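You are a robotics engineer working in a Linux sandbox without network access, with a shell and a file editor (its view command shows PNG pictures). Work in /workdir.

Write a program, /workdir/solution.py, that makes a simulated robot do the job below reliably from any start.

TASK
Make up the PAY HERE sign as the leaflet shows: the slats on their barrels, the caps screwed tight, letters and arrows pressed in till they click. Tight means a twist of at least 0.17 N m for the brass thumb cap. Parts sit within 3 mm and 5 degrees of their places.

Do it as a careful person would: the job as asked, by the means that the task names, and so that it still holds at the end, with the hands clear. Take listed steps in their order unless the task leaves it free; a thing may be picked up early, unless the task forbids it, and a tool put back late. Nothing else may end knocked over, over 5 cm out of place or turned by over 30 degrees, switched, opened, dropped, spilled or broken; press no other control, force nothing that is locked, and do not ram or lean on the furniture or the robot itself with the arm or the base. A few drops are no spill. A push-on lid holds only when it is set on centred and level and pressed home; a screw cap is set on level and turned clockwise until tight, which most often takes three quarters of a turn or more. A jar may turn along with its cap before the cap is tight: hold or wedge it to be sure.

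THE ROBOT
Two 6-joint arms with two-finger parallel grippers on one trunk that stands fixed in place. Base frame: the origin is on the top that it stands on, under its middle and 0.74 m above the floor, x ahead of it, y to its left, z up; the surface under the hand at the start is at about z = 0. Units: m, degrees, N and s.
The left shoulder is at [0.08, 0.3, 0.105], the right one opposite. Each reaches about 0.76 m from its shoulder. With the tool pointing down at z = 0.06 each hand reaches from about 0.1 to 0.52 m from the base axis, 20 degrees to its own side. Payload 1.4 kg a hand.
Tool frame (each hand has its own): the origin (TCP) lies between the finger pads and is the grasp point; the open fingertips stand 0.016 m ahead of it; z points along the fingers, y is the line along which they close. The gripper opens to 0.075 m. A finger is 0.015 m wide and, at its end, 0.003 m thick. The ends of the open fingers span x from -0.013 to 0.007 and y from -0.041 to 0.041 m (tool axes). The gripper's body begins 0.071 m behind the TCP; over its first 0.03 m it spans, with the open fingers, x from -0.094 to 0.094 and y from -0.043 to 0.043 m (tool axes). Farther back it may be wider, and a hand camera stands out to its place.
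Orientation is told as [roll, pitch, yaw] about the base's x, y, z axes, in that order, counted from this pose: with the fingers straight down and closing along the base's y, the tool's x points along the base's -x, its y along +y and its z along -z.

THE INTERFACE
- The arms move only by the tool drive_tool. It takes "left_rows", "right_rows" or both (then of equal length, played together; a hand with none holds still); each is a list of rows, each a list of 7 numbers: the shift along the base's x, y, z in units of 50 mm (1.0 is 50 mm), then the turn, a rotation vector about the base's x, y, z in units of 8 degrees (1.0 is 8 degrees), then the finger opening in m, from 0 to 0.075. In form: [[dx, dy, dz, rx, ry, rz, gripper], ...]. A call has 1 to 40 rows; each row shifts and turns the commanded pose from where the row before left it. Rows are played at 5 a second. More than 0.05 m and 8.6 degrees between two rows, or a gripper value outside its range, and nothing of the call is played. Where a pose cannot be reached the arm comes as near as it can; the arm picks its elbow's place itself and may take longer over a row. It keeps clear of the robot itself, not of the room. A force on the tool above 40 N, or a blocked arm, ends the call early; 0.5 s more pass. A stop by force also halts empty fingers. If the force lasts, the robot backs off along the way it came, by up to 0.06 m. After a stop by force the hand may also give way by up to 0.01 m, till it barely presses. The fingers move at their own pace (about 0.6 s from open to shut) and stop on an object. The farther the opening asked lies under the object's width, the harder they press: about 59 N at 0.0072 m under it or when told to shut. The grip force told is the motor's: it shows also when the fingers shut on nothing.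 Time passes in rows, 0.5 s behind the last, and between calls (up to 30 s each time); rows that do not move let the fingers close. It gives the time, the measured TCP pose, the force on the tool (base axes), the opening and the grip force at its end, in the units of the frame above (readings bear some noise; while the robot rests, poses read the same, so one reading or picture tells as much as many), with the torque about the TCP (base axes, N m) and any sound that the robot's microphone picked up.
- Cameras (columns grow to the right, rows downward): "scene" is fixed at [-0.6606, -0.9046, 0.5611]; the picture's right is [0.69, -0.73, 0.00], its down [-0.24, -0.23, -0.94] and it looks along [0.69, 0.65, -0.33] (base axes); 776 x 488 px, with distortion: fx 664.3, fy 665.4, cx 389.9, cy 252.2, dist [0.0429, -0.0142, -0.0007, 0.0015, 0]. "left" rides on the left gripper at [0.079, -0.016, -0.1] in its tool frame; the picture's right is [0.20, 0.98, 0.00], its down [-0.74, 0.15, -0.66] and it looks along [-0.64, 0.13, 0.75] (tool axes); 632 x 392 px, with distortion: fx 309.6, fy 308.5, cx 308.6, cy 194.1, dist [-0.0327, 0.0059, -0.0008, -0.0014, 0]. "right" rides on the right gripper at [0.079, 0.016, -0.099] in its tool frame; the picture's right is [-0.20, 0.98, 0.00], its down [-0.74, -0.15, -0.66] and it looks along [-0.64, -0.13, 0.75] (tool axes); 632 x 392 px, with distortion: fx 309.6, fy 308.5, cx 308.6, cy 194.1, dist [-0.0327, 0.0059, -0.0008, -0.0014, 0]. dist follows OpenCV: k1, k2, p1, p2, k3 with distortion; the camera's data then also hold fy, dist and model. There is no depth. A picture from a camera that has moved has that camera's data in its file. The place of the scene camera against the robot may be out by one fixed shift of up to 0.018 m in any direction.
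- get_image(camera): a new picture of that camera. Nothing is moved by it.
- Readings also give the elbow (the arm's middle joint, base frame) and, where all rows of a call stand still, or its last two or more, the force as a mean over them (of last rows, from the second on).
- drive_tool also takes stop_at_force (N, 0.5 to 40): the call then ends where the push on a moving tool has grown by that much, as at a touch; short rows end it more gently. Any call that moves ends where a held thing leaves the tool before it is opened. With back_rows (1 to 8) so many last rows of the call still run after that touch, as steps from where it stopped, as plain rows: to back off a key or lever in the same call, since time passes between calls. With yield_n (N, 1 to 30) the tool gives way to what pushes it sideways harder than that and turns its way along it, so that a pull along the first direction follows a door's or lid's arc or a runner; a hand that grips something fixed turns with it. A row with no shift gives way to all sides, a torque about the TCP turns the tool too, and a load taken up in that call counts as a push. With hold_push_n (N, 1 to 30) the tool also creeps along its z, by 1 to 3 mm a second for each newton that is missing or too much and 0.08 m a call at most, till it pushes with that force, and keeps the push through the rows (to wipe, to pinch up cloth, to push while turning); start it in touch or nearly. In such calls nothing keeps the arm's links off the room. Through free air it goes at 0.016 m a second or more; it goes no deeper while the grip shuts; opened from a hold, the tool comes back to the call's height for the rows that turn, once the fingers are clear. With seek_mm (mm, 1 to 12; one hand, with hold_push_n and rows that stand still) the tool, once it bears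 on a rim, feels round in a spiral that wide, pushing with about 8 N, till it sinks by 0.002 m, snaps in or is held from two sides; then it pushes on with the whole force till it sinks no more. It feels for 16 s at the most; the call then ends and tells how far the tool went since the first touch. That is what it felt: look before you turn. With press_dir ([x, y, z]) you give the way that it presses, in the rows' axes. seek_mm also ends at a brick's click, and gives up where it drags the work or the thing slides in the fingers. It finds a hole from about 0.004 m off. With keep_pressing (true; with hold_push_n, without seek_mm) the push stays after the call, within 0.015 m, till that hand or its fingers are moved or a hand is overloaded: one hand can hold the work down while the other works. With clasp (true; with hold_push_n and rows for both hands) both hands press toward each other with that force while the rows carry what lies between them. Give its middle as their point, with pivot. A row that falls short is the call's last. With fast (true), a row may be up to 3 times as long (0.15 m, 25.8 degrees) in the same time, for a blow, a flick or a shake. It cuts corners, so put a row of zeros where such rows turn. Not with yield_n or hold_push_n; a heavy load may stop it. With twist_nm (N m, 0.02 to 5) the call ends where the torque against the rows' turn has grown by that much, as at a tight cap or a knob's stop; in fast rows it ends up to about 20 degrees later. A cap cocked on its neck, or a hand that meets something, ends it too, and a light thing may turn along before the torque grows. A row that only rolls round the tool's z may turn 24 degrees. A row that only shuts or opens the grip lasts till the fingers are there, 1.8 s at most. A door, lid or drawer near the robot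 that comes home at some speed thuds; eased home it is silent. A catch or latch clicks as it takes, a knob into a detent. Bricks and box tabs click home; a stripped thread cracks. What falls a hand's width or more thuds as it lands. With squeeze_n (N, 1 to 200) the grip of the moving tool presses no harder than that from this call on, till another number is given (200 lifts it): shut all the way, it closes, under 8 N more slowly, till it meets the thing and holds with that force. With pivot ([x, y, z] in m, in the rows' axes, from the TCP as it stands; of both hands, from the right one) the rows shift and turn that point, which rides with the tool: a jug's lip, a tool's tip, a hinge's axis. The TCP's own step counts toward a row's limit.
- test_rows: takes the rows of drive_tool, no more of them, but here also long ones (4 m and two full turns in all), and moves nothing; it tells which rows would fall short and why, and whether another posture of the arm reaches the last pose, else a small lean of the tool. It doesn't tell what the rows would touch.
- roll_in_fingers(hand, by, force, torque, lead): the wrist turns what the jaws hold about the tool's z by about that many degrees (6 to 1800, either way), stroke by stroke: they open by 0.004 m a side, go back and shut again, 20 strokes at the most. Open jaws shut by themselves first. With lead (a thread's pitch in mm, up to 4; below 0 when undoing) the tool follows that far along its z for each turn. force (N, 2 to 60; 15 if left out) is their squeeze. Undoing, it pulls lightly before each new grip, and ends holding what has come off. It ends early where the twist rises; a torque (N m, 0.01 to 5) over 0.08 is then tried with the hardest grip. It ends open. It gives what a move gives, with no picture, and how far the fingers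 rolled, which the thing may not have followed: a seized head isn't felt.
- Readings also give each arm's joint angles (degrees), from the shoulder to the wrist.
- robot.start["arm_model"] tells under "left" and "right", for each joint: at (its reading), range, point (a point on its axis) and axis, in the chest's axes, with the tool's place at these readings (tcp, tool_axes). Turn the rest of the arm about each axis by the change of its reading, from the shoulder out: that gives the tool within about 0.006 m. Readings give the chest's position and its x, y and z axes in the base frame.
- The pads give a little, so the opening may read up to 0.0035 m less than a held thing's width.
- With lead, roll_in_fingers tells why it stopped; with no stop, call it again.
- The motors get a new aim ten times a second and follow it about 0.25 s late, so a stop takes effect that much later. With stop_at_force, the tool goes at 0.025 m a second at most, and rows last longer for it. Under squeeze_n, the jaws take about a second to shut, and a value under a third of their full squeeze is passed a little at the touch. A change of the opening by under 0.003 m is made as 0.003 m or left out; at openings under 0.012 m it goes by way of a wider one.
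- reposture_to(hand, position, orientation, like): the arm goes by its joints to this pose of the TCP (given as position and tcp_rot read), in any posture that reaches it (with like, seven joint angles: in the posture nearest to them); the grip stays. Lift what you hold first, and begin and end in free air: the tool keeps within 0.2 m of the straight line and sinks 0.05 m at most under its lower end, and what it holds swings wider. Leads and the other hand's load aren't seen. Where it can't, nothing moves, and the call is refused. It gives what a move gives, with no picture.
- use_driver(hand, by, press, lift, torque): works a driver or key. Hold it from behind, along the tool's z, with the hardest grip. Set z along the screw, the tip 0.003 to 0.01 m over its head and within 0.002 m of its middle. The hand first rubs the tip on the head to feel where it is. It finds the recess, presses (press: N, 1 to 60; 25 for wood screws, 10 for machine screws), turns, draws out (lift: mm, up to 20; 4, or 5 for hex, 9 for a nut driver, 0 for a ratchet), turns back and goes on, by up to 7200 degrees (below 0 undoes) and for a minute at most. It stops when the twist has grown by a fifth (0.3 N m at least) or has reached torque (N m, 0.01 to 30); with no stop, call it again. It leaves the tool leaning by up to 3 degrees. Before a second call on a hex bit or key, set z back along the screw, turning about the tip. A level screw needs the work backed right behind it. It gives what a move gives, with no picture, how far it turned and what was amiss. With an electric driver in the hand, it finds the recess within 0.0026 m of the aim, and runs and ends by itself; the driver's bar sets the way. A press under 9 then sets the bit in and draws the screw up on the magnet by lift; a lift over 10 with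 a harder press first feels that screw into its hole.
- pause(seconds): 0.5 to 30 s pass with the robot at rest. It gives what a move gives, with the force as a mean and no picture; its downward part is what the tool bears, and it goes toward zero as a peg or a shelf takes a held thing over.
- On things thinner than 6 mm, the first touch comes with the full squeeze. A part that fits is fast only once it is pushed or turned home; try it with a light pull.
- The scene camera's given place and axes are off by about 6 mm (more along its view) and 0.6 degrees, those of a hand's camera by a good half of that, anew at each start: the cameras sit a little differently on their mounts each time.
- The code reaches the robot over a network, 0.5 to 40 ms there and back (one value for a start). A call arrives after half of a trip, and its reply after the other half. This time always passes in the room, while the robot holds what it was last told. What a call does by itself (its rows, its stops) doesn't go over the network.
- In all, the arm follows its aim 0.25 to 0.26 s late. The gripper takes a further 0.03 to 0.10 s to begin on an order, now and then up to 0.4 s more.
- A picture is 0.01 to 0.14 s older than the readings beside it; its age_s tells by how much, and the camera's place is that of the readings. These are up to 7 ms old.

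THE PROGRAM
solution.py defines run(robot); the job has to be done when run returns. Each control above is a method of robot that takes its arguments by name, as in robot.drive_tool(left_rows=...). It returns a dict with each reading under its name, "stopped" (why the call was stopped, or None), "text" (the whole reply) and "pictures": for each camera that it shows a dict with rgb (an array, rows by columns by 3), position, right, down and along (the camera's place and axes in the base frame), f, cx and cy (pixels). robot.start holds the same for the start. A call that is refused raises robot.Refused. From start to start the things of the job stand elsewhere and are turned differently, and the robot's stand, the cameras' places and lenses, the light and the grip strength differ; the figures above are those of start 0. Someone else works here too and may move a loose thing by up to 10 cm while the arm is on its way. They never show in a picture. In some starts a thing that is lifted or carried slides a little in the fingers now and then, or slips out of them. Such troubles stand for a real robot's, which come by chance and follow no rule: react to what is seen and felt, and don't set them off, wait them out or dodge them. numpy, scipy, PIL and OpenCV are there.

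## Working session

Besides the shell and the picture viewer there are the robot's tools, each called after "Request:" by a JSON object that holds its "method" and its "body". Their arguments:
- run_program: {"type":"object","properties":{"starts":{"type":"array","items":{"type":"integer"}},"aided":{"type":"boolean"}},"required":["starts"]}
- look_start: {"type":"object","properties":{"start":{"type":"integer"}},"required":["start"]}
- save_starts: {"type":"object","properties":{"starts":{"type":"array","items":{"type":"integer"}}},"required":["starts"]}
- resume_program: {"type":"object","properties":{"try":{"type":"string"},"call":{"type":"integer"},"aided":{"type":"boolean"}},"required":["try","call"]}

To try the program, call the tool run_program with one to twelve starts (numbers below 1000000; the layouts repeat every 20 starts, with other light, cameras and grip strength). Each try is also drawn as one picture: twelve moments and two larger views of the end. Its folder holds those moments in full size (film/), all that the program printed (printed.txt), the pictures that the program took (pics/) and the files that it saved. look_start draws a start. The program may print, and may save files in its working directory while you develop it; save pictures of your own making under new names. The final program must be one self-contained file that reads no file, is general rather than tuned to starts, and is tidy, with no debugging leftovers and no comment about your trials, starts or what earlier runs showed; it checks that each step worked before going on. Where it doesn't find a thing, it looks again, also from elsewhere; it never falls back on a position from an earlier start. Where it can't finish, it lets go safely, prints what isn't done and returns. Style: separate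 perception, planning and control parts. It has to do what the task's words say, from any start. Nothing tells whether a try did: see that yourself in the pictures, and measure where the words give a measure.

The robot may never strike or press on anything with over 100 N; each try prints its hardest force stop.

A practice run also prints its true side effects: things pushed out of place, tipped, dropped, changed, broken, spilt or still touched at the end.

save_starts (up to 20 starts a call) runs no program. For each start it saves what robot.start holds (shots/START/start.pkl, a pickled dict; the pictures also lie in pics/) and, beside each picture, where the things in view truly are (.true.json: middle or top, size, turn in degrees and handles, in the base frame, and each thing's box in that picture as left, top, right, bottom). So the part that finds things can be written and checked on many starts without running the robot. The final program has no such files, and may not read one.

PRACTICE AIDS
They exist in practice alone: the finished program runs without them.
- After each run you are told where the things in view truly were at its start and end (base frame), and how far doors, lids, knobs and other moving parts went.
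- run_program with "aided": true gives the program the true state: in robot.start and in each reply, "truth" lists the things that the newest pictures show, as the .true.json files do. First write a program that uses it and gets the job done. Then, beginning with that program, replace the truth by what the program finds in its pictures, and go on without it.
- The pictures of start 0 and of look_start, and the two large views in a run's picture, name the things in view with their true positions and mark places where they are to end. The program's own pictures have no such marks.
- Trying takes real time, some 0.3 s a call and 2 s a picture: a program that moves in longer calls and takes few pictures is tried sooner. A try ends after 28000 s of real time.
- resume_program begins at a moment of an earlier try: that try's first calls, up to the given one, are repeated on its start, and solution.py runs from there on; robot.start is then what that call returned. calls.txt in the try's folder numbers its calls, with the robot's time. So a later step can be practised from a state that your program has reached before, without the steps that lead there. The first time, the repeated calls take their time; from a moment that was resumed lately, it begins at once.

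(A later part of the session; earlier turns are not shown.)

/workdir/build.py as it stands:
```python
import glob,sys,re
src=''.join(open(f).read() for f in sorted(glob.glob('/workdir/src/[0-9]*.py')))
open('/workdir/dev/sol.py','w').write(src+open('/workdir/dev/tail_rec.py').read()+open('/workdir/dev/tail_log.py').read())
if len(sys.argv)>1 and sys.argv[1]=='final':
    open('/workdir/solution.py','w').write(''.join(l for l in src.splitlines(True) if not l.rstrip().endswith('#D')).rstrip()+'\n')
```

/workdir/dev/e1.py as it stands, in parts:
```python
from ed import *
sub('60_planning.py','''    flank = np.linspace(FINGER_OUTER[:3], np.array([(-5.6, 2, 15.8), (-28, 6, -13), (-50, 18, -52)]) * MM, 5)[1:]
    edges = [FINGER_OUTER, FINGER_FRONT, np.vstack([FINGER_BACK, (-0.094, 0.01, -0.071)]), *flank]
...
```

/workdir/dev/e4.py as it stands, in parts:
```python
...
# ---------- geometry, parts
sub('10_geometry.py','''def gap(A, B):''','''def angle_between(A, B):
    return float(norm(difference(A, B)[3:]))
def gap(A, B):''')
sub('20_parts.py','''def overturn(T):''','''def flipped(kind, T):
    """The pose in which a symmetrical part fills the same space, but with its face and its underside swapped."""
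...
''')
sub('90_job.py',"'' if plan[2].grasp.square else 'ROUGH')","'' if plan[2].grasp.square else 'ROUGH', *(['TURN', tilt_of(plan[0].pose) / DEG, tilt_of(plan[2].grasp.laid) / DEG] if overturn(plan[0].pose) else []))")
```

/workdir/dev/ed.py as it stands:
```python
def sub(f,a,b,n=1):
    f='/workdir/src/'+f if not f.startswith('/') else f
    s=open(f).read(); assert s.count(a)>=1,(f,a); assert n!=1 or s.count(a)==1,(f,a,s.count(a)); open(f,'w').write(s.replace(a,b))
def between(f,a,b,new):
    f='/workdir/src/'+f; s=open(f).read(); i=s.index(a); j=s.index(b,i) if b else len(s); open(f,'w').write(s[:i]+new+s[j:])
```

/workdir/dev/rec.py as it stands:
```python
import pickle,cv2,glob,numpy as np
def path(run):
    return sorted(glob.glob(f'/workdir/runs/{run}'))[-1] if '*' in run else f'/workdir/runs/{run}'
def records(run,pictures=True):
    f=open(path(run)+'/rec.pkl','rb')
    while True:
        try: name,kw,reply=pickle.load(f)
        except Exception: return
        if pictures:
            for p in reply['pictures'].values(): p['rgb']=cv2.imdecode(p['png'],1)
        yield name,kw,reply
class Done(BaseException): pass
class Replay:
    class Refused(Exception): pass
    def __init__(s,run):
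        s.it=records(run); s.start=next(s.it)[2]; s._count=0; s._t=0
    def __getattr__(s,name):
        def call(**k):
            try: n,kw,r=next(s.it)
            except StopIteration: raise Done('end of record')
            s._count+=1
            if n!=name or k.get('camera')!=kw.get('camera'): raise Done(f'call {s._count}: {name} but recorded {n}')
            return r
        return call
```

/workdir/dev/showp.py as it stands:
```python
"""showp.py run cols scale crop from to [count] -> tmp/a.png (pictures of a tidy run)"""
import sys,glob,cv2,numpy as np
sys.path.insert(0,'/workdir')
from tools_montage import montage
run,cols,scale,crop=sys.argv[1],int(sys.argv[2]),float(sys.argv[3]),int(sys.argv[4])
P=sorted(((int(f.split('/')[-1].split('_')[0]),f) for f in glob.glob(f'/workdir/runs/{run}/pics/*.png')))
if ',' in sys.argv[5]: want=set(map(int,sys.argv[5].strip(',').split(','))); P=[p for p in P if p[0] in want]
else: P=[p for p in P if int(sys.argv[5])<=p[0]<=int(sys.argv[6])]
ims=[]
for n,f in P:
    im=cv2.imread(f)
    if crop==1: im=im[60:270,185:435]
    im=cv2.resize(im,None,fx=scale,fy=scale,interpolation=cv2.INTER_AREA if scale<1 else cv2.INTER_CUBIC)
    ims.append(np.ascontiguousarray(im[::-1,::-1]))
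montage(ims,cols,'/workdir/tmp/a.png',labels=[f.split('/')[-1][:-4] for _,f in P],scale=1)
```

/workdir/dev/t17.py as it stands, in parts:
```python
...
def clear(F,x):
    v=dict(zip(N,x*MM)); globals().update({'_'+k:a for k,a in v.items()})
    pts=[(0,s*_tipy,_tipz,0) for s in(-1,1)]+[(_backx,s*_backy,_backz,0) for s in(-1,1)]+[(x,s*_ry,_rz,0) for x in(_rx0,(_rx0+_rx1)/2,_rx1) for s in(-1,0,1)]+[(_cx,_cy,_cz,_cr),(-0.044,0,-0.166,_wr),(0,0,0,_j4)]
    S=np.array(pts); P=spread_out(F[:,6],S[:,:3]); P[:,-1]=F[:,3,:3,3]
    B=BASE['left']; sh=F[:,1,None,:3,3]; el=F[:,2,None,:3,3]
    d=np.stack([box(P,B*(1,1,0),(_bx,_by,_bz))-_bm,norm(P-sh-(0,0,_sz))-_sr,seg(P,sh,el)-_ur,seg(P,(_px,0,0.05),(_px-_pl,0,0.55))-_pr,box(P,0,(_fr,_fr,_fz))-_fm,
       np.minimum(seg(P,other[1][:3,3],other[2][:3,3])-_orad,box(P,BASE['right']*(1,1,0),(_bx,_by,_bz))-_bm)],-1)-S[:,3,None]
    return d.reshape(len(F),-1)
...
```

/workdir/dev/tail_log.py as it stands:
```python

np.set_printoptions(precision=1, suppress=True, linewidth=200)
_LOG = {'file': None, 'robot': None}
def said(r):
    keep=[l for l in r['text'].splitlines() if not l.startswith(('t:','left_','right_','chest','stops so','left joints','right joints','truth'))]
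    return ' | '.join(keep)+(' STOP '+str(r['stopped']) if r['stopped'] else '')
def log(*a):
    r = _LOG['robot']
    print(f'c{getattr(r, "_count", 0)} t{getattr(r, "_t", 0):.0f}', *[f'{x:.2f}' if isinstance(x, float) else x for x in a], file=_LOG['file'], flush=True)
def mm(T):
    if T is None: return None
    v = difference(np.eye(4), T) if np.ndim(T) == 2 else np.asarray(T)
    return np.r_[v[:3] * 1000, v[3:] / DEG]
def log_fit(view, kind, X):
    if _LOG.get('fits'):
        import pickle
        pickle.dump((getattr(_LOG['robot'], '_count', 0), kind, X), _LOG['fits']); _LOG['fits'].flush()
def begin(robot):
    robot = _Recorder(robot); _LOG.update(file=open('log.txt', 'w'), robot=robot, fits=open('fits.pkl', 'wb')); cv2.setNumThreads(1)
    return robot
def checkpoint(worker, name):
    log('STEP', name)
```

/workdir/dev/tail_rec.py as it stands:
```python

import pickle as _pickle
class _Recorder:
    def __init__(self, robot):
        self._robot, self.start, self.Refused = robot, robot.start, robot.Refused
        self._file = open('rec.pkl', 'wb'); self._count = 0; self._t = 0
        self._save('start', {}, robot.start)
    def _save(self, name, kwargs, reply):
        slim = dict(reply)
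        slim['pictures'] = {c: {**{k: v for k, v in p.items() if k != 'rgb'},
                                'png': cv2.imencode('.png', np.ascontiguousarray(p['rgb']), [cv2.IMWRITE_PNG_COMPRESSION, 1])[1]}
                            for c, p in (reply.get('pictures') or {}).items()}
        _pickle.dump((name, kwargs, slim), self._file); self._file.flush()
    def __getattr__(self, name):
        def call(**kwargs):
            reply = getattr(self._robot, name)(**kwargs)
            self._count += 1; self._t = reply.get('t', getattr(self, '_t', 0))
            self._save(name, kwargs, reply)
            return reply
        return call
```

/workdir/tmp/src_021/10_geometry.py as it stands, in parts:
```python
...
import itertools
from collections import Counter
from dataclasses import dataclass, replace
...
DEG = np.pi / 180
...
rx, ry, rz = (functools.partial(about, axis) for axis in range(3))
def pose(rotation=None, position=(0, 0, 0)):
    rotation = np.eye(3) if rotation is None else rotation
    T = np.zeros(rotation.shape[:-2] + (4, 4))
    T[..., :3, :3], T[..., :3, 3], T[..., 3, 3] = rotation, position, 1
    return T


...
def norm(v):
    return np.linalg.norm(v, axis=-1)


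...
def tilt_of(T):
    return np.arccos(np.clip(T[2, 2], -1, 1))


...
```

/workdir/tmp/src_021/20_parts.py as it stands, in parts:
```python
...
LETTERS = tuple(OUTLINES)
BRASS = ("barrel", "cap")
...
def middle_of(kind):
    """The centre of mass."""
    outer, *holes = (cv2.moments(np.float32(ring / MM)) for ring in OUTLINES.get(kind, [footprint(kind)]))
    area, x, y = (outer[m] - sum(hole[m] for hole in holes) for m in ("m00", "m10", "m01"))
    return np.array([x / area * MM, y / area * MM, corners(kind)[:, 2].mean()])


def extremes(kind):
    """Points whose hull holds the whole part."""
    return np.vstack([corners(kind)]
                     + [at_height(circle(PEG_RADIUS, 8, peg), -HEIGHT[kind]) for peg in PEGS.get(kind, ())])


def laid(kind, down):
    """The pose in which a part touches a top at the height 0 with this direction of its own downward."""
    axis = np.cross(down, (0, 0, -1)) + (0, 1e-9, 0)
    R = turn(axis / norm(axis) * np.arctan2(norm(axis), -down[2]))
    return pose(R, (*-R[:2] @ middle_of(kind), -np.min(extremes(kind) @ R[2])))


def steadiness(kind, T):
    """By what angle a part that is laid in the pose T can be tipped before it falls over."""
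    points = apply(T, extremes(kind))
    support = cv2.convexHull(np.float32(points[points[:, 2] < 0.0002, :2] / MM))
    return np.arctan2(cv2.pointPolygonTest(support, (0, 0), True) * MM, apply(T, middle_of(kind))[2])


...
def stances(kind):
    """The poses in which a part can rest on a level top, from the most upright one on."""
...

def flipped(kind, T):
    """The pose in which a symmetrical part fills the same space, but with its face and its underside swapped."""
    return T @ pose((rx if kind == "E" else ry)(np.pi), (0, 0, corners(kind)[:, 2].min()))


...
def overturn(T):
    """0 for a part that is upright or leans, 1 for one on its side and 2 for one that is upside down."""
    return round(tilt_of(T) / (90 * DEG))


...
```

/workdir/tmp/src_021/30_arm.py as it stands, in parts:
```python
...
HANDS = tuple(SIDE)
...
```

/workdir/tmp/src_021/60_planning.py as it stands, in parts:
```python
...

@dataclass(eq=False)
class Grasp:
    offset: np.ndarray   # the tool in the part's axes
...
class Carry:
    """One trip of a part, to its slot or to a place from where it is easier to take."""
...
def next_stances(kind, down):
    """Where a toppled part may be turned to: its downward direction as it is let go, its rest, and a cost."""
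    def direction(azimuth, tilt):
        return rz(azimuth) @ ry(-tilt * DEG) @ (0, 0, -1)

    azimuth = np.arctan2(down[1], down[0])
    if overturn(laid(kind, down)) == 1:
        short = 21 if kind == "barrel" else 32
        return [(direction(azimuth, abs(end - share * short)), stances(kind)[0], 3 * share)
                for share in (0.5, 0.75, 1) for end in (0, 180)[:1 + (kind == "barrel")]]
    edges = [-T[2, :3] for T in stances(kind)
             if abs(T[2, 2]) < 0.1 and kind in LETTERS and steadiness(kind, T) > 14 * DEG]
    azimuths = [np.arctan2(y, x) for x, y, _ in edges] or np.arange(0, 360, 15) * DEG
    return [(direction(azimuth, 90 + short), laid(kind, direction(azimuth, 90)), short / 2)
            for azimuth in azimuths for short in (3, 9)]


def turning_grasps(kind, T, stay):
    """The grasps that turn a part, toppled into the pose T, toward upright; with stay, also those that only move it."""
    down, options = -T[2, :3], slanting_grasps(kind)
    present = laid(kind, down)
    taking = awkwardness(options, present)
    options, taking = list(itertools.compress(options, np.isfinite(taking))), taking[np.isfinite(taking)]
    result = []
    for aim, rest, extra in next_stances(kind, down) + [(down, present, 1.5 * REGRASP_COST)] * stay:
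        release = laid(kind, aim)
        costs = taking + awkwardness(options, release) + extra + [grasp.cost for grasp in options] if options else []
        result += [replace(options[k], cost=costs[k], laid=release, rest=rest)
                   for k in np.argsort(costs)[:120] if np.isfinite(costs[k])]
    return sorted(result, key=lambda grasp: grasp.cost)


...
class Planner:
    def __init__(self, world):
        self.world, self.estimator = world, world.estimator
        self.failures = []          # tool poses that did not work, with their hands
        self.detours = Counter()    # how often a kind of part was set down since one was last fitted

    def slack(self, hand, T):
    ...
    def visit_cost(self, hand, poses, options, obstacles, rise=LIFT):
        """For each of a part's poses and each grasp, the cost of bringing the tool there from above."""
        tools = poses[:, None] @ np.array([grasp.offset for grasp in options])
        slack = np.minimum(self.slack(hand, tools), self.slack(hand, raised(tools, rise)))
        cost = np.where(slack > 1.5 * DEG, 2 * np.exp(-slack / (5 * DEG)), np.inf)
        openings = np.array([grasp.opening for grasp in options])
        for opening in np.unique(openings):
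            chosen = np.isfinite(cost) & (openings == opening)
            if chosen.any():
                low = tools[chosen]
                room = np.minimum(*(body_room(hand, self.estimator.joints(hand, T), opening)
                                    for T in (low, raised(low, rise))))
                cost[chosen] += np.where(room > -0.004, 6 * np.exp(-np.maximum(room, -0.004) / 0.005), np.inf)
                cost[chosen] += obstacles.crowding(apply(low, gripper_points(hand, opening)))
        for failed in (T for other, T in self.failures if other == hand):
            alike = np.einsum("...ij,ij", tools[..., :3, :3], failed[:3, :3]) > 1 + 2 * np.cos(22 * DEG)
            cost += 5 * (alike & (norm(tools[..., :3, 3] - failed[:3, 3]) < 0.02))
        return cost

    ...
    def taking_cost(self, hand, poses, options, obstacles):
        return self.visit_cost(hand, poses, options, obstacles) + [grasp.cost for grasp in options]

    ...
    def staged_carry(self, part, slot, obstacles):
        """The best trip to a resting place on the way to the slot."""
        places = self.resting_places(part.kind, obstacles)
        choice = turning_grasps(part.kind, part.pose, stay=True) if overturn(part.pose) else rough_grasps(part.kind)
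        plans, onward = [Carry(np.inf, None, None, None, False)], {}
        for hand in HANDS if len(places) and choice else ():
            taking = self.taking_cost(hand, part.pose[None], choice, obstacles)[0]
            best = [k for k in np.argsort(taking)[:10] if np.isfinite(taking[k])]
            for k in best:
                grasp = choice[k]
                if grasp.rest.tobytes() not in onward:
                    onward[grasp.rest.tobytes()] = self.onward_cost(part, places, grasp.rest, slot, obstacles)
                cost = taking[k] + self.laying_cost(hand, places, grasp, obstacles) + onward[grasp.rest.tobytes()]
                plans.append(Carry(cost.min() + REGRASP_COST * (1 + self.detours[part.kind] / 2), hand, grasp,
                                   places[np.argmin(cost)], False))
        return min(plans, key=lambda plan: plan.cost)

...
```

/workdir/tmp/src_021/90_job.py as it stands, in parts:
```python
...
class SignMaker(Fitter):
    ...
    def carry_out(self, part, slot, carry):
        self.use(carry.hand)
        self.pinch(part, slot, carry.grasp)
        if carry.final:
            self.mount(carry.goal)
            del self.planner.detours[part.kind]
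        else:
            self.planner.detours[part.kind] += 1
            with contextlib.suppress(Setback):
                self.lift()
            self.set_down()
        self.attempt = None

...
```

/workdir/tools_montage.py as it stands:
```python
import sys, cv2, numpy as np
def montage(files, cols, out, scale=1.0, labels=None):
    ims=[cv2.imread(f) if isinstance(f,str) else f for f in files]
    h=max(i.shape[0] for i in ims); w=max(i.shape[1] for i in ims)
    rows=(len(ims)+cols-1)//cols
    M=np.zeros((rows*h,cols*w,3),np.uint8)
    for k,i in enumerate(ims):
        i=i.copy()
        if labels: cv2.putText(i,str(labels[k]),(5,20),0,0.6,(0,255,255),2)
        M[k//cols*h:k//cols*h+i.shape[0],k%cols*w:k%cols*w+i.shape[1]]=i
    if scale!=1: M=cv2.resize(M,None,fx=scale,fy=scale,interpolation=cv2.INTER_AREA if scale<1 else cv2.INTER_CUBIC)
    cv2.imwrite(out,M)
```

View /workdir/tmp/a.png

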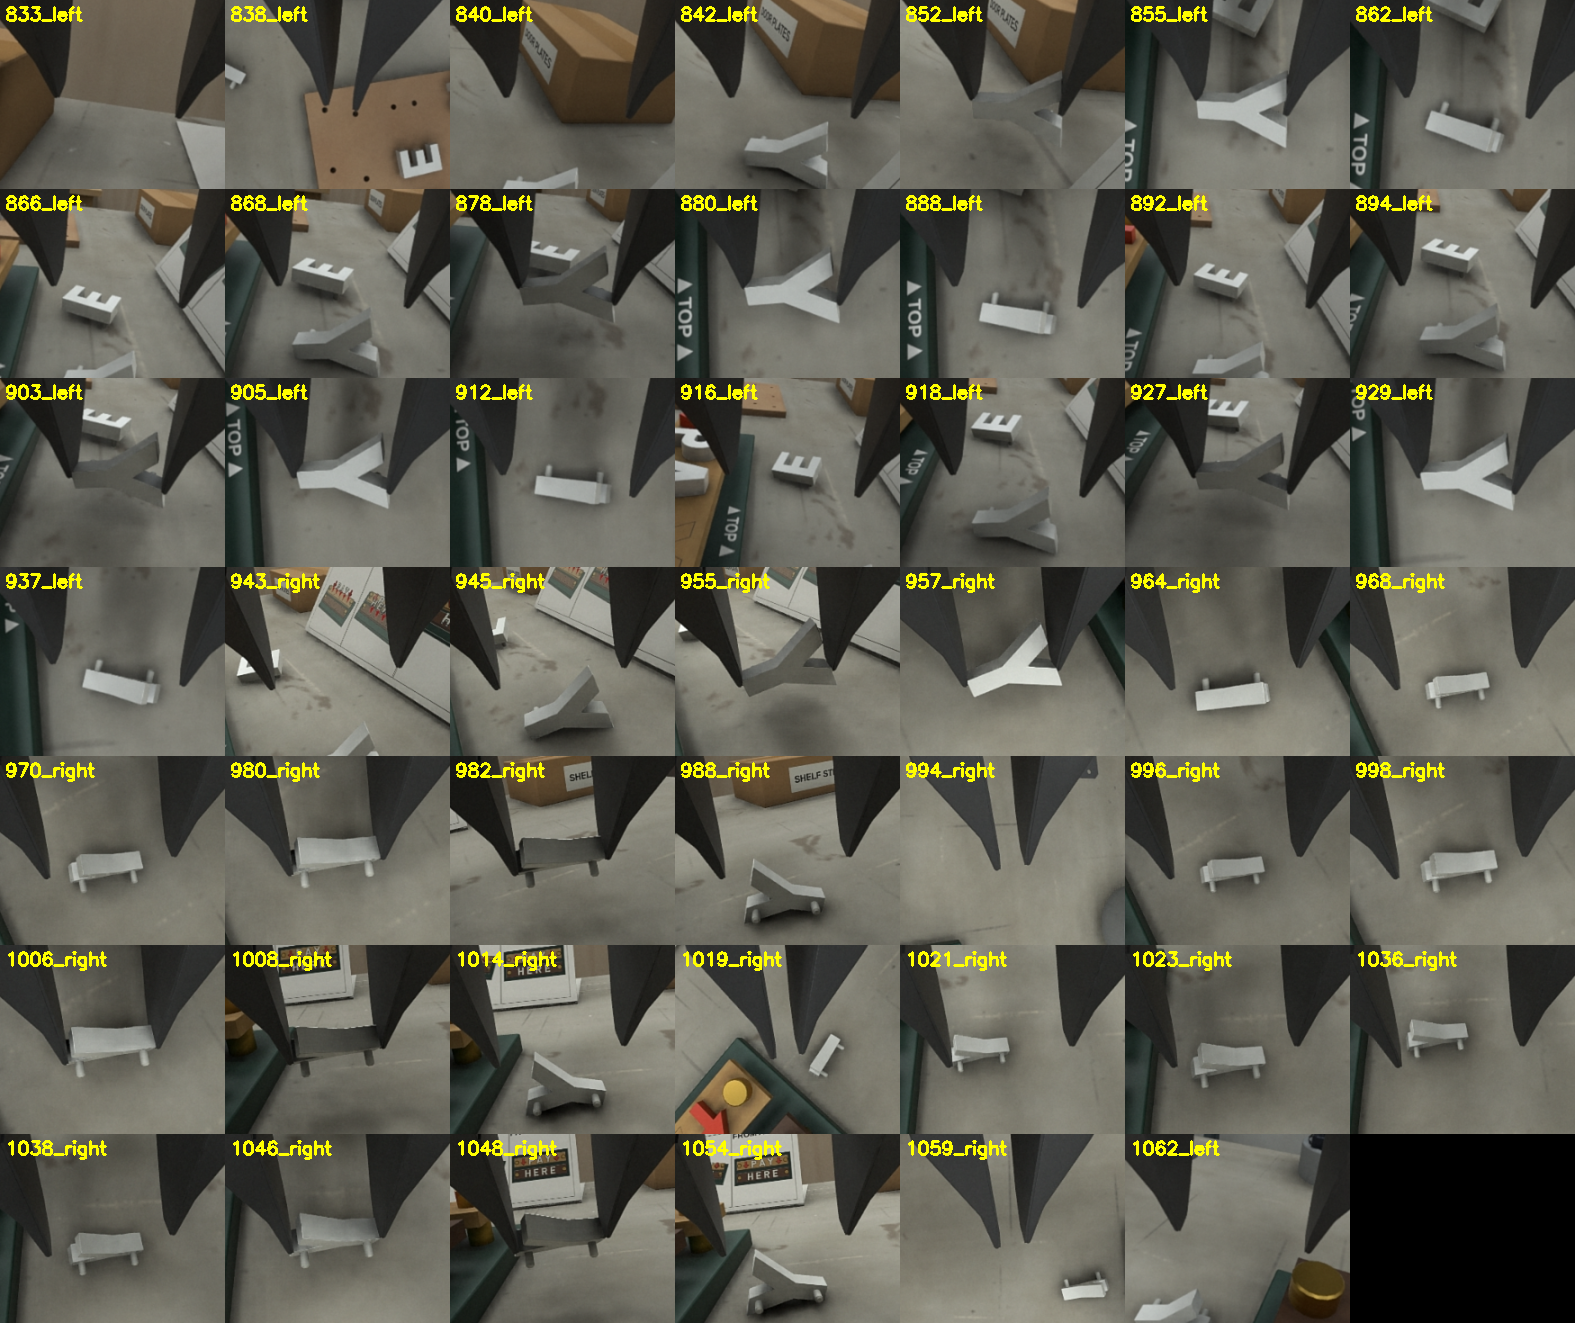

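```bash
cd /workdir; python3 dev/showp.py 022_start77 3 0.82 0 780 840; sed -n 755,800p runs/022_start77/calls.txt | tr '\n' ';' | cut -c1-1500
```

```text
755 1326.6 s drive_tool;756 1327.7 s drive_tool;757 1331.8 s drive_tool;758 1333.8 s drive_tool;759 1334.9 s drive_tool;760 1336.0 s drive_tool;761 1344.1 s drive_tool;762 1344.1 s get_image;763 1345.5 s drive_tool;764 1345.5 s get_image;765 1346.5 s drive_tool;766 1347.5 s drive_tool;767 1348.4 s drive_tool;768 1349.7 s drive_tool;769 1350.6 s drive_tool;770 1351.5 s drive_tool;771 1352.5 s drive_tool;772 1353.8 s drive_tool;773 1354.7 s drive_tool;774 1355.8 s drive_tool;775 1357.2 s drive_tool;776 1361.8 s drive_tool;777 1361.8 s get_image;778 1366.0 s drive_tool;779 1367.3 s drive_tool;780 1373.1 s drive_tool;781 1374.3 s drive_tool;782 1374.3 s get_image;783 1386.9 s drive_tool;784 1386.9 s get_image;785 1388.3 s drive_tool;786 1388.3 s get_image;787 1392.3 s drive_tool;788 1393.2 s drive_tool;789 1394.2 s drive_tool;790 1395.7 s drive_tool;791 1396.6 s drive_tool;792 1397.5 s drive_tool;793 1398.4 s drive_tool;794 1399.9 s drive_tool;795 1401.2 s drive_tool;796 1401.2 s get_image;797 1408.0 s drive_tool;798 1408.0 s get_image;799 1409.7 s drive_tool;800 1410.6 s drive_tool;
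```

View /workdir/tmp/a.png

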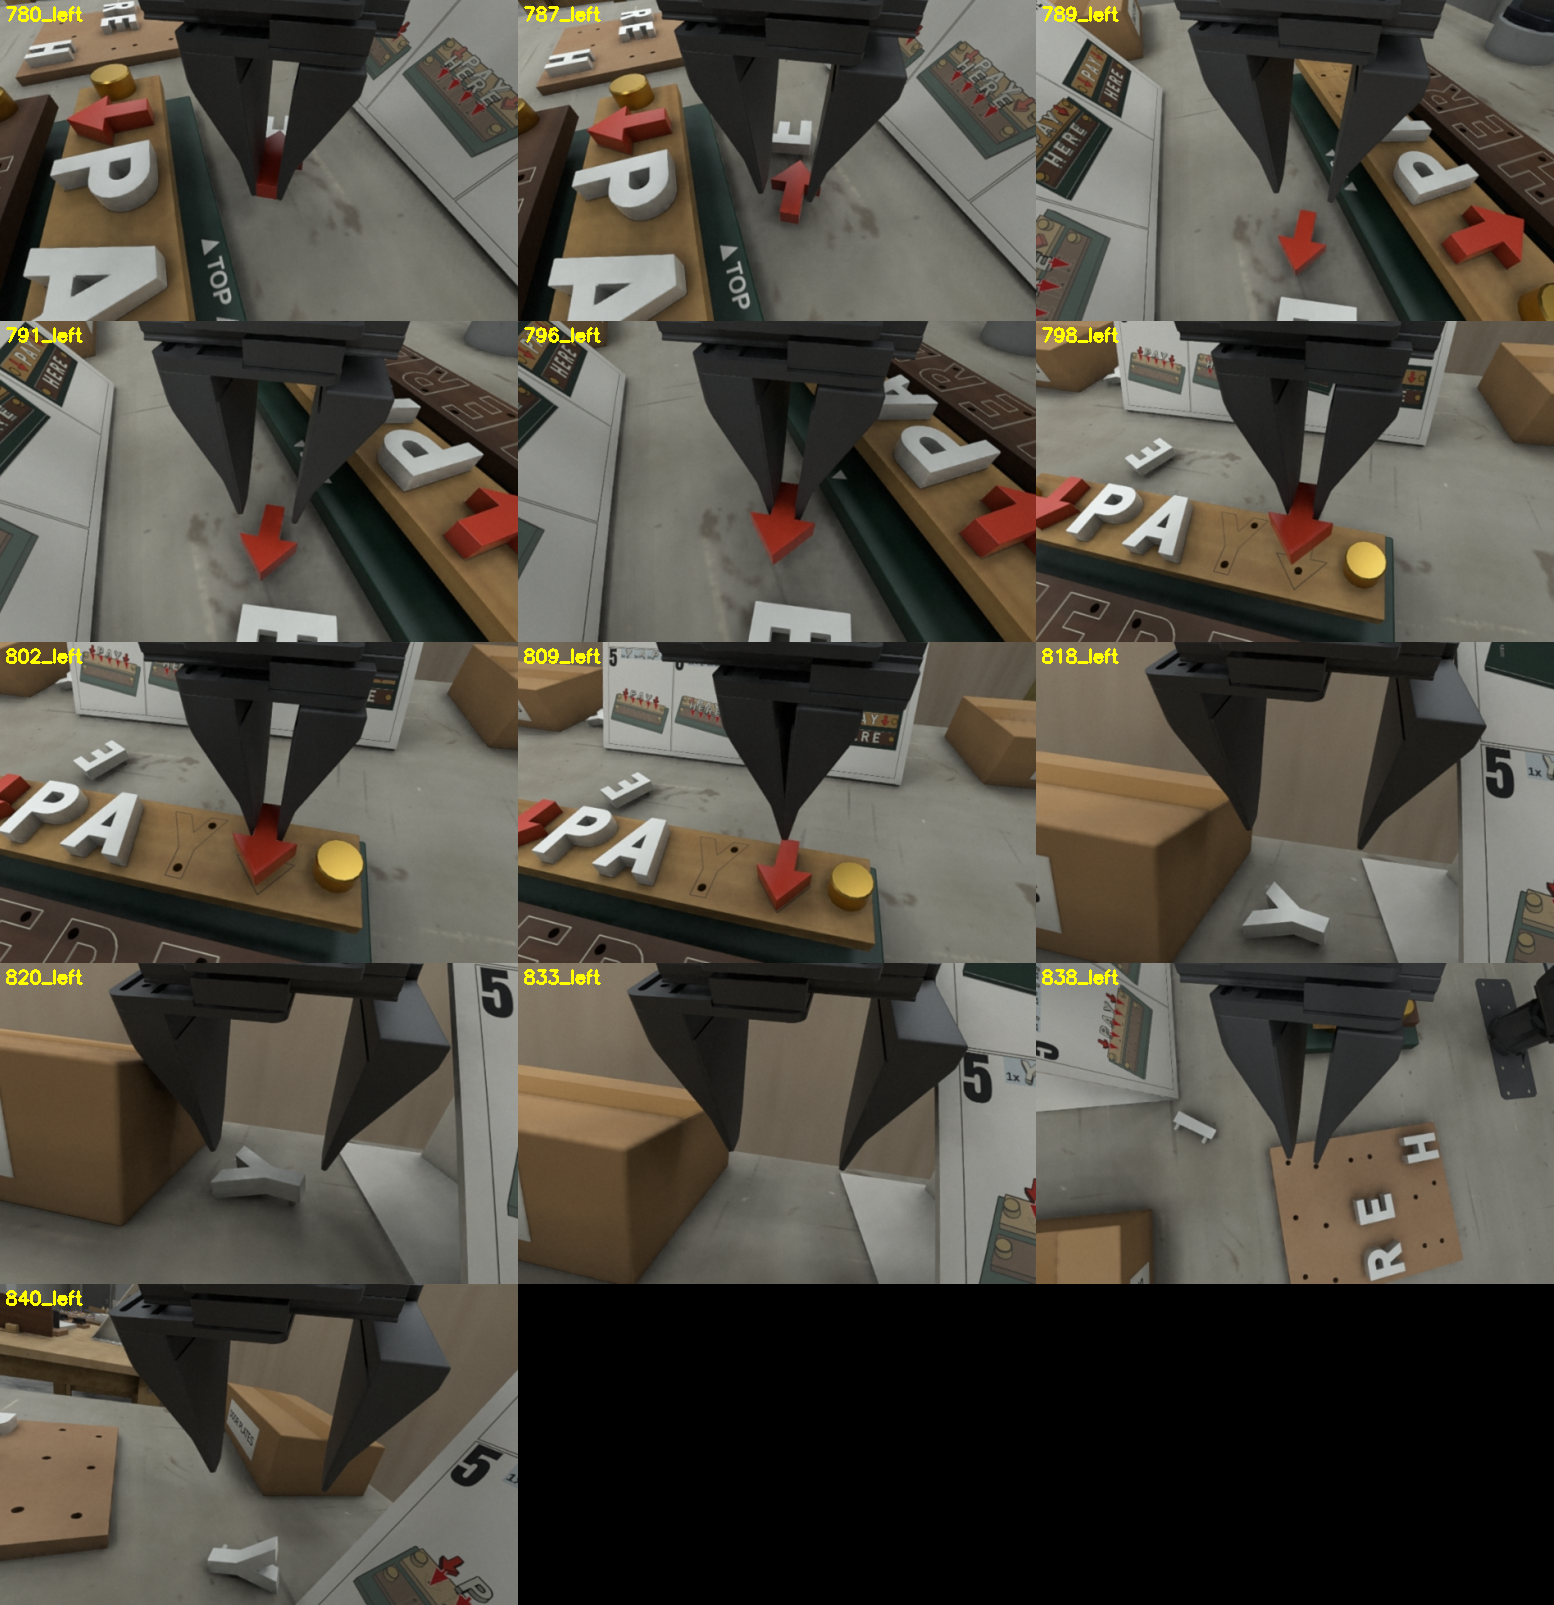

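```bash
cd /workdir/dev; cat > t33.py <<'EOF'
from util import *
def settle(kind,u):
    P=extremes(kind)-middle_of(kind); u=np.array(u,float)
    for k in range(400):
        p=P[np.argmax(P@u)]; g=p-(p@u)*u
        u=u-g/max(norm(g),1e-9)*(1.0 if k<300 else 0.2)*DEG; u/=norm(u)
    return u
for kind in LETTERS+BRASS:
    print(kind,'upright tilt %.0f'%(tilt_of(stances(kind)[0])/DEG))
    for S in stances(kind)[1:]:
        d=-S[2,:3]; az=np.arctan2(d[1],d[0])
        if overturn(S)!=1: print('    other tilt %.0f az %.0f steady %.0f'%(tilt_of(S)/DEG,az/DEG,steadiness(kind,S)/DEG)); continue
        crit=next((t for t in range(0,90) if settle(kind,rz(az)@ry(-t*DEG)@(0,0,-1))[2]>-0.7),None)
        G=turning_grasps(kind,S,False)
        best={}
        for g in G: best.setdefault(round(tilt_of(g.laid)/DEG),round(g.cost,1))
        print('  edge az %4.0f tilt %.0f steady %2.0f  critical %s'%(az/DEG,tilt_of(S)/DEG,steadiness(kind,S)/DEG,crit),best)
EOF
python3 t33.py
```

```text
arrow upright tilt 0
    other tilt 28 az -0 steady 20
    other tilt 28 az -180 steady 20
  edge az -140 tilt 55 steady  7  critical 47 {16: np.float64(6.1), 24: np.float64(6.5), 32: np.float64(7.1)}
  edge az  -40 tilt 55 steady  7  critical 47 {16: np.float64(6.1), 24: np.float64(6.5), 32: np.float64(7.1)}
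  edge az -140 tilt 90 steady 23  critical 47 {32: np.float64(10.4), 24: np.float64(11.0), 16: np.float64(12.0)}
  edge az   25 tilt 90 steady 22  critical 68 {32: np.float64(12.1), 24: np.float64(12.7), 16: np.float64(13.8)}
  edge az   90 tilt 90 steady 15  critical 51 {32: np.float64(7.8), 24: np.float64(8.6), 16: np.float64(9.7)}
  edge az  155 tilt 90 steady 22  critical 68 {32: np.float64(12.1), 24: np.float64(12.7), 16: np.float64(13.8)}
  edge az  -40 tilt 90 steady 23  critical 47 {32: np.float64(10.4), 24: np.float64(11.0), 16: np.float64(12.0)}
    other tilt 180 az -0 steady 67
P upright tilt 0
    other tilt 26 az -20 steady 20
    other tilt 27 az 160 steady 18
  edge az -180 tilt 90 steady 26  critical 49 {32: np.float64(7.1), 24: np.float64(7.9), 16: np.float64(9.1)}
  edge az   90 tilt 90 steady 17  critical 54 {32: np.float64(8.3), 24: np.float64(9.1), 16: np.float64(10.3)}
  edge az   34 tilt 90 steady  6  critical 74 {32: np.float64(13.6), 24: np.float64(14.2), 16: np.float64(15.3)}
  edge az  -41 tilt 90 steady 21  critical 69 {32: np.float64(10.5), 24: np.float64(11.2), 16: np.float64(12.3)}
    other tilt 180 az -0 steady 64
A upright tilt 15
  edge az  163 tilt 53 steady 11  critical 40 {16: np.float64(5.8), 24: np.float64(6.1), 32: np.float64(6.6)}
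  edge az  -90 tilt 63 steady  5  critical 58 {24: np.float64(11.6), 32: np.float64(11.6), 16: np.float64(11.8)}
  edge az  -90 tilt 90 steady 17  critical 58 {32: np.float64(18.7), 24: np.float64(18.9), 16: np.float64(19.6)}
  edge az   90 tilt 90 steady 13  critical 55 {32: np.float64(10.0), 24: np.float64(10.8), 16: np.float64(11.9)}
  edge az   17 tilt 90 steady 25  critical 30 {32: np.float64(10.6), 24: np.float64(11.4), 16: np.float64(12.6)}
  edge az  163 tilt 90 steady 25  critical 40 {32: np.float64(10.7), 24: np.float64(11.5), 16: np.float64(12.6)}
    other tilt 180 az -0 steady 65
Y upright tilt 17
  edge az  -17 tilt 58 steady  6  critical 29 {16: np.float64(6.8), 24: np.float64(6.9), 32: np.float64(7.3)}
  edge az -163 tilt 59 steady  5  critical 44 {16: np.float64(7.0), 24: np.float64(7.1), 32: np.float64(7.4)}
  edge az   90 tilt 63 steady  8  critical 54 {16: np.float64(6.0), 24: np.float64(6.1), 32: np.float64(6.3)}
  edge az   90 tilt 90 steady 19  critical 54 {32: np.float64(8.9), 24: np.float64(9.7), 16: np.float64(10.9)}
  edge az  -17 tilt 90 steady 26  critical 29 {32: np.float64(11.7), 24: np.float64(12.5), 16: np.float64(13.6)}
  edge az  -90 tilt 90 steady 11  critical 58 {32: np.float64(9.9), 24: np.float64(10.6), 16: np.float64(11.8)}
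  edge az -163 tilt 90 steady 26  critical 44 {32: np.float64(11.7), 24: np.float64(12.5), 16: np.float64(13.6)}
    other tilt 180 az -0 steady 64
H upright tilt 0
    other tilt 18 az -144 steady 12
    other tilt 18 az 36 steady 12
  edge az   -0 tilt 90 steady 20  critical 54 {32: np.float64(7.1), 24: np.float64(7.9), 16: np.float64(9.1)}
  edge az -180 tilt 90 steady 20  critical 54 {32: np.float64(7.1), 24: np.float64(7.9), 16: np.float64(9.1)}
  edge az  -90 tilt 90 steady 15  critical 75 {32: np.float64(8.6), 24: np.float64(9.4), 16: np.float64(10.6)}
  edge az   90 tilt 90 steady 15  critical 75 {32: np.float64(8.6), 24: np.float64(9.4), 16: np.float64(10.6)}
    other tilt 180 az -0 steady 70
E upright tilt 0
    other tilt 20 az -26 steady 11
    other tilt 23 az 154 steady 17
  edge az   -0 tilt 90 steady 20  critical 52 {32: np.float64(6.4), 24: np.float64(7.2), 16: np.float64(8.4)}
  edge az -180 tilt 90 steady 26  critical 45 {32: np.float64(6.9), 24: np.float64(7.6), 16: np.float64(8.8)}
  edge az   90 tilt 90 steady 15  critical 63 {32: np.float64(9.3), 24: np.float64(10.1), 16: np.float64(11.2)}
  edge az  -90 tilt 90 steady 15  critical 59 {32: np.float64(9.3), 24: np.float64(10.1), 16: np.float64(11.2)}
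    other tilt 180 az -0 steady 64
R upright tilt 0
    other tilt 19 az -148 steady 13
    other tilt 23 az 32 steady 16
  edge az    3 tilt 90 steady 19  critical 72 {32: np.float64(8.0), 24: np.float64(8.7), 16: np.float64(9.8)}
  edge az -180 tilt 90 steady 22  critical 50 {32: np.float64(7.5), 24: np.float64(8.3), 16: np.float64(9.4)}
  edge az  -90 tilt 90 steady 15  critical 63 {32: np.float64(8.1), 24: np.float64(8.9), 16: np.float64(10.0)}
  edge az   90 tilt 90 steady  9  critical 75 {32: np.float64(10.6), 24: np.float64(11.4), 16: np.float64(12.5)}
  edge az   59 tilt 90 steady  6  critical 75 {32: np.float64(11.0), 24: np.float64(11.8), 16: np.float64(12.9)}
    other tilt 180 az -0 steady 68
barrel upright tilt 0
  edge az   -0 tilt 90 steady -0  critical 46 {21: np.float64(10.6), 159: np.float64(10.6), 16: np.float64(11.3), 164: np.float64(11.3), 11: np.float64(12.5), 169: np.float64(12.5)}
cap upright tilt 0
  edge az   -0 tilt 90 steady -0  critical 60 {32: np.float64(7.3), 24: np.float64(8.6), 16: np.float64(10.4)}
    other tilt 180 az -0 steady 59
```

```bash
cd /workdir/dev; cat > /tmp/e3.py <<'EOF'
import sys; sys.path.insert(0,'/workdir/dev')
from ed import sub, between
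f='20_parts.py'
sub(f,'''def flipped(kind, T):
''','''def downward(azimuth, tilt):
    """The direction of a part's own that points down when it is tilted by so much toward this side."""
    return rz(azimuth) @ ry(-tilt) @ (0, 0, -1)


def tipping_point(kind, azimuth):
    """How far a part can be tilted toward this side and still fall back upright."""
    points, tilts = extremes(kind) - middle_of(kind), np.arange(91) * DEG
    down = downward(azimuth, tilts)
    for _ in range(150):   # it rolls about its lowest point, a degree at a time
        lever = np.cross(np.cross(down, points[np.argmax(down @ points.T, axis=1)]), down)
        down -= DEG * lever / np.maximum(norm(lever), 1e-9)[:, None]
        down /= norm(down)[:, None]
    return tilts[np.argmax(down[:, 2] > -np.cos(45 * DEG))]


def flipped(kind, T):
''')
f='60_planning.py'
between(f,'''    def direction(azimuth, tilt):''','def turning_grasps','''    azimuth = np.arctan2(down[1], down[0])
    if overturn(laid(kind, down)) == 1:
        short = 0.45 * tipping_point(kind, azimuth)
        return [(downward(azimuth, abs(end - share * short)), stances(kind)[0], 3 * share)
                for share in (0.5, 0.75, 1) for end in (0, np.pi)[:1 + (kind == "barrel")]]
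    edges = [-T[2, :3] for T in stances(kind)
             if abs(T[2, 2]) < 0.1 and kind in LETTERS and steadiness(kind, T) > 14 * DEG]
    azimuths = [np.arctan2(y, x) for x, y, _ in edges] or np.arange(0, 360, 15) * DEG
    return [(downward(azimuth, (90 + short) * DEG), laid(kind, downward(azimuth, 90 * DEG)), short / 2)
            for azimuth in azimuths for short in (3, 9)]


''')
sub(f,'''        self.failures = []          # tool poses that did not work, with their hands
        self.detours = Counter()    # how often a kind of part was set down since one was last fitted
''','''        self.failures = []                  # tool poses that did not work, with their hands
        self.detours = defaultdict(list)    # the grasps with which a kind was set down since one was last fitted
''')
sub(f,'''        plans, onward = [Carry(np.inf, None, None, None, False)], {}
        for hand in HANDS if len(places) and choice else ():
            taking = self.taking_cost(hand, part.pose[None], choice, obstacles)[0]
''','''        plans, onward, detours = [Carry(np.inf, None, None, None, False)], {}, self.detours[part.kind]
        for hand in HANDS if len(places) and choice else ():
            taking = self.taking_cost(hand, part.pose[None], choice, obstacles)[0]
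            for earlier in detours[:-1]:   # what has not helped so far is better done another way
                taking += 2 * alike(np.array([grasp.offset for grasp in choice]), earlier.offset)
''')
sub(f,'REGRASP_COST * (1 + self.detours[part.kind] / 2)','REGRASP_COST * (1 + len(detours) / 2)')
sub(f,'''            alike = np.einsum("...ij,ij", tools[..., :3, :3], failed[:3, :3]) > 1 + 2 * np.cos(22 * DEG)
            cost += 5 * (alike & (norm(tools[..., :3, 3] - failed[:3, 3]) < 0.02))
''','''            cost += 5 * alike(tools, failed)
''')
sub(f,'''@dataclass(eq=False)
class Grasp:''','''def alike(tools, T):
    """Which of these tool poses are much the same as the pose T."""
    turned_alike = np.einsum("...ij,ij", tools[..., :3, :3], T[:3, :3]) > 1 + 2 * np.cos(22 * DEG)
    return turned_alike & (norm(tools[..., :3, 3] - T[:3, 3]) < 0.02)


@dataclass(eq=False)
class Grasp:''')
sub('10_geometry.py','from collections import Counter','from collections import Counter, defaultdict')
f='90_job.py'
sub(f,'del self.planner.detours[part.kind]','self.planner.detours[part.kind].clear()')
sub(f,'self.planner.detours[part.kind] += 1','self.planner.detours[part.kind].append(carry.grasp)')
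EOF
python3 /tmp/e3.py && cd .. && python3 build.py && cd dev && sed -i 's/crit),best)/crit),"%.0f"%(tipping_point(kind,az)\/DEG),{k:float(v) for k,v in best.items()})/' t33.py && python3 t33.py | grep -v other
```

```text
arrow upright tilt 0
  edge az -140 tilt 55 steady  7  critical 47 47 {11: 6.5, 16: 6.8, 21: 7.3}
  edge az  -40 tilt 55 steady  7  critical 47 47 {11: 6.5, 16: 6.8, 21: 7.3}
  edge az -140 tilt 90 steady 23  critical 47 47 {21: 12.3, 16: 12.8, 11: 13.4}
  edge az   25 tilt 90 steady 22  critical 68 67 {30: 12.4, 23: 13.0, 15: 14.0}
  edge az   90 tilt 90 steady 15  critical 51 51 {23: 9.5, 17: 10.1, 11: 11.0}
  edge az  155 tilt 90 steady 22  critical 68 67 {30: 12.4, 23: 13.0, 15: 14.0}
  edge az  -40 tilt 90 steady 23  critical 47 47 {21: 12.3, 16: 12.8, 11: 13.4}
P upright tilt 0
  edge az -180 tilt 90 steady 26  critical 49 48 {22: 9.1, 16: 9.8, 11: 10.6}
  edge az   90 tilt 90 steady 17  critical 54 54 {24: 9.8, 18: 10.4, 12: 11.4}
  edge az   34 tilt 90 steady  6  critical 74 74 {33: 13.4, 25: 14.1, 17: 15.1}
  edge az  -41 tilt 90 steady 21  critical 69 69 {31: 10.6, 23: 11.3, 16: 12.4}
A upright tilt 15
  edge az  163 tilt 53 steady 11  critical 40 40 {9: 6.4, 13: 6.8, 18: 7.2}
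  edge az  -90 tilt 63 steady  5  critical 58 58 {20: 12.0, 26: 12.1, 13: 12.3}
  edge az  -90 tilt 90 steady 17  critical 58 58 {26: 19.4, 20: 19.6, 13: 20.2}
  edge az   90 tilt 90 steady 13  critical 55 55 {25: 11.4, 19: 12.0, 12: 12.9}
  edge az   17 tilt 90 steady 25  critical 30 31 {14: 14.7, 10: 15.2, 7: 15.9}
  edge az  163 tilt 90 steady 25  critical 40 40 {18: 13.6, 13: 14.2, 9: 15.2}
Y upright tilt 17
  edge az  -17 tilt 58 steady  6  critical 29 31 {7: 7.8, 10: 8.1, 14: 8.5}
  edge az -163 tilt 59 steady  5  critical 44 44 {10: 7.6, 15: 7.9, 20: 8.1}
  edge az   90 tilt 63 steady  8  critical 54 54 {12: 6.5, 18: 6.6, 24: 6.8}
  edge az   90 tilt 90 steady 19  critical 54 54 {24: 10.4, 18: 11.0, 12: 11.9}
  edge az  -17 tilt 90 steady 26  critical 29 31 {14: 15.7, 10: 16.2, 7: 16.7}
  edge az  -90 tilt 90 steady 11  critical 58 58 {26: 11.0, 20: 11.6, 13: 12.6}
  edge az -163 tilt 90 steady 26  critical 44 44 {20: 14.1, 15: 14.7, 10: 15.7}
H upright tilt 0
  edge az   -0 tilt 90 steady 20  critical 54 53 {24: 8.7, 18: 9.3, 12: 10.2}
  edge az -180 tilt 90 steady 20  critical 54 53 {24: 8.7, 18: 9.3, 12: 10.2}
  edge az  -90 tilt 90 steady 15  critical 75 73 {33: 8.5, 25: 9.3, 16: 10.4}
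  edge az   90 tilt 90 steady 15  critical 75 73 {33: 8.5, 25: 9.3, 16: 10.4}
E upright tilt 0
  edge az   -0 tilt 90 steady 20  critical 52 52 {23: 8.1, 18: 8.7, 12: 9.6}
  edge az -180 tilt 90 steady 26  critical 45 45 {20: 9.2, 15: 9.8, 10: 10.6}
  edge az   90 tilt 90 steady 15  critical 63 63 {28: 9.9, 21: 10.6, 14: 11.7}
  edge az  -90 tilt 90 steady 15  critical 59 59 {27: 10.3, 20: 11.0, 13: 12.0}
R upright tilt 0
  edge az    3 tilt 90 steady 19  critical 72 71 {32: 8.0, 24: 8.7, 16: 9.8}
  edge az -180 tilt 90 steady 22  critical 50 50 {22: 9.3, 17: 9.9, 11: 10.8}
  edge az  -90 tilt 90 steady 15  critical 63 63 {28: 8.8, 21: 9.5, 14: 10.5}
  edge az   90 tilt 90 steady  9  critical 75 75 {34: 10.4, 25: 11.1, 17: 12.3}
  edge az   59 tilt 90 steady  6  critical 75 75 {34: 10.8, 25: 11.5, 17: 12.6}
barrel upright tilt 0
  edge az   -0 tilt 90 steady -0  critical 46 46 {21: 10.7, 159: 10.7, 16: 11.4, 164: 11.4, 10: 12.5, 170: 12.5}
cap upright tilt 0
  edge az   -0 tilt 90 steady -0  critical 60 60 {27: 8.5, 20: 9.7, 14: 11.2}
```

```bash
cd /workdir; python3 build.py && cp dev/sol.py solution.py
```

```text
(no output)
```

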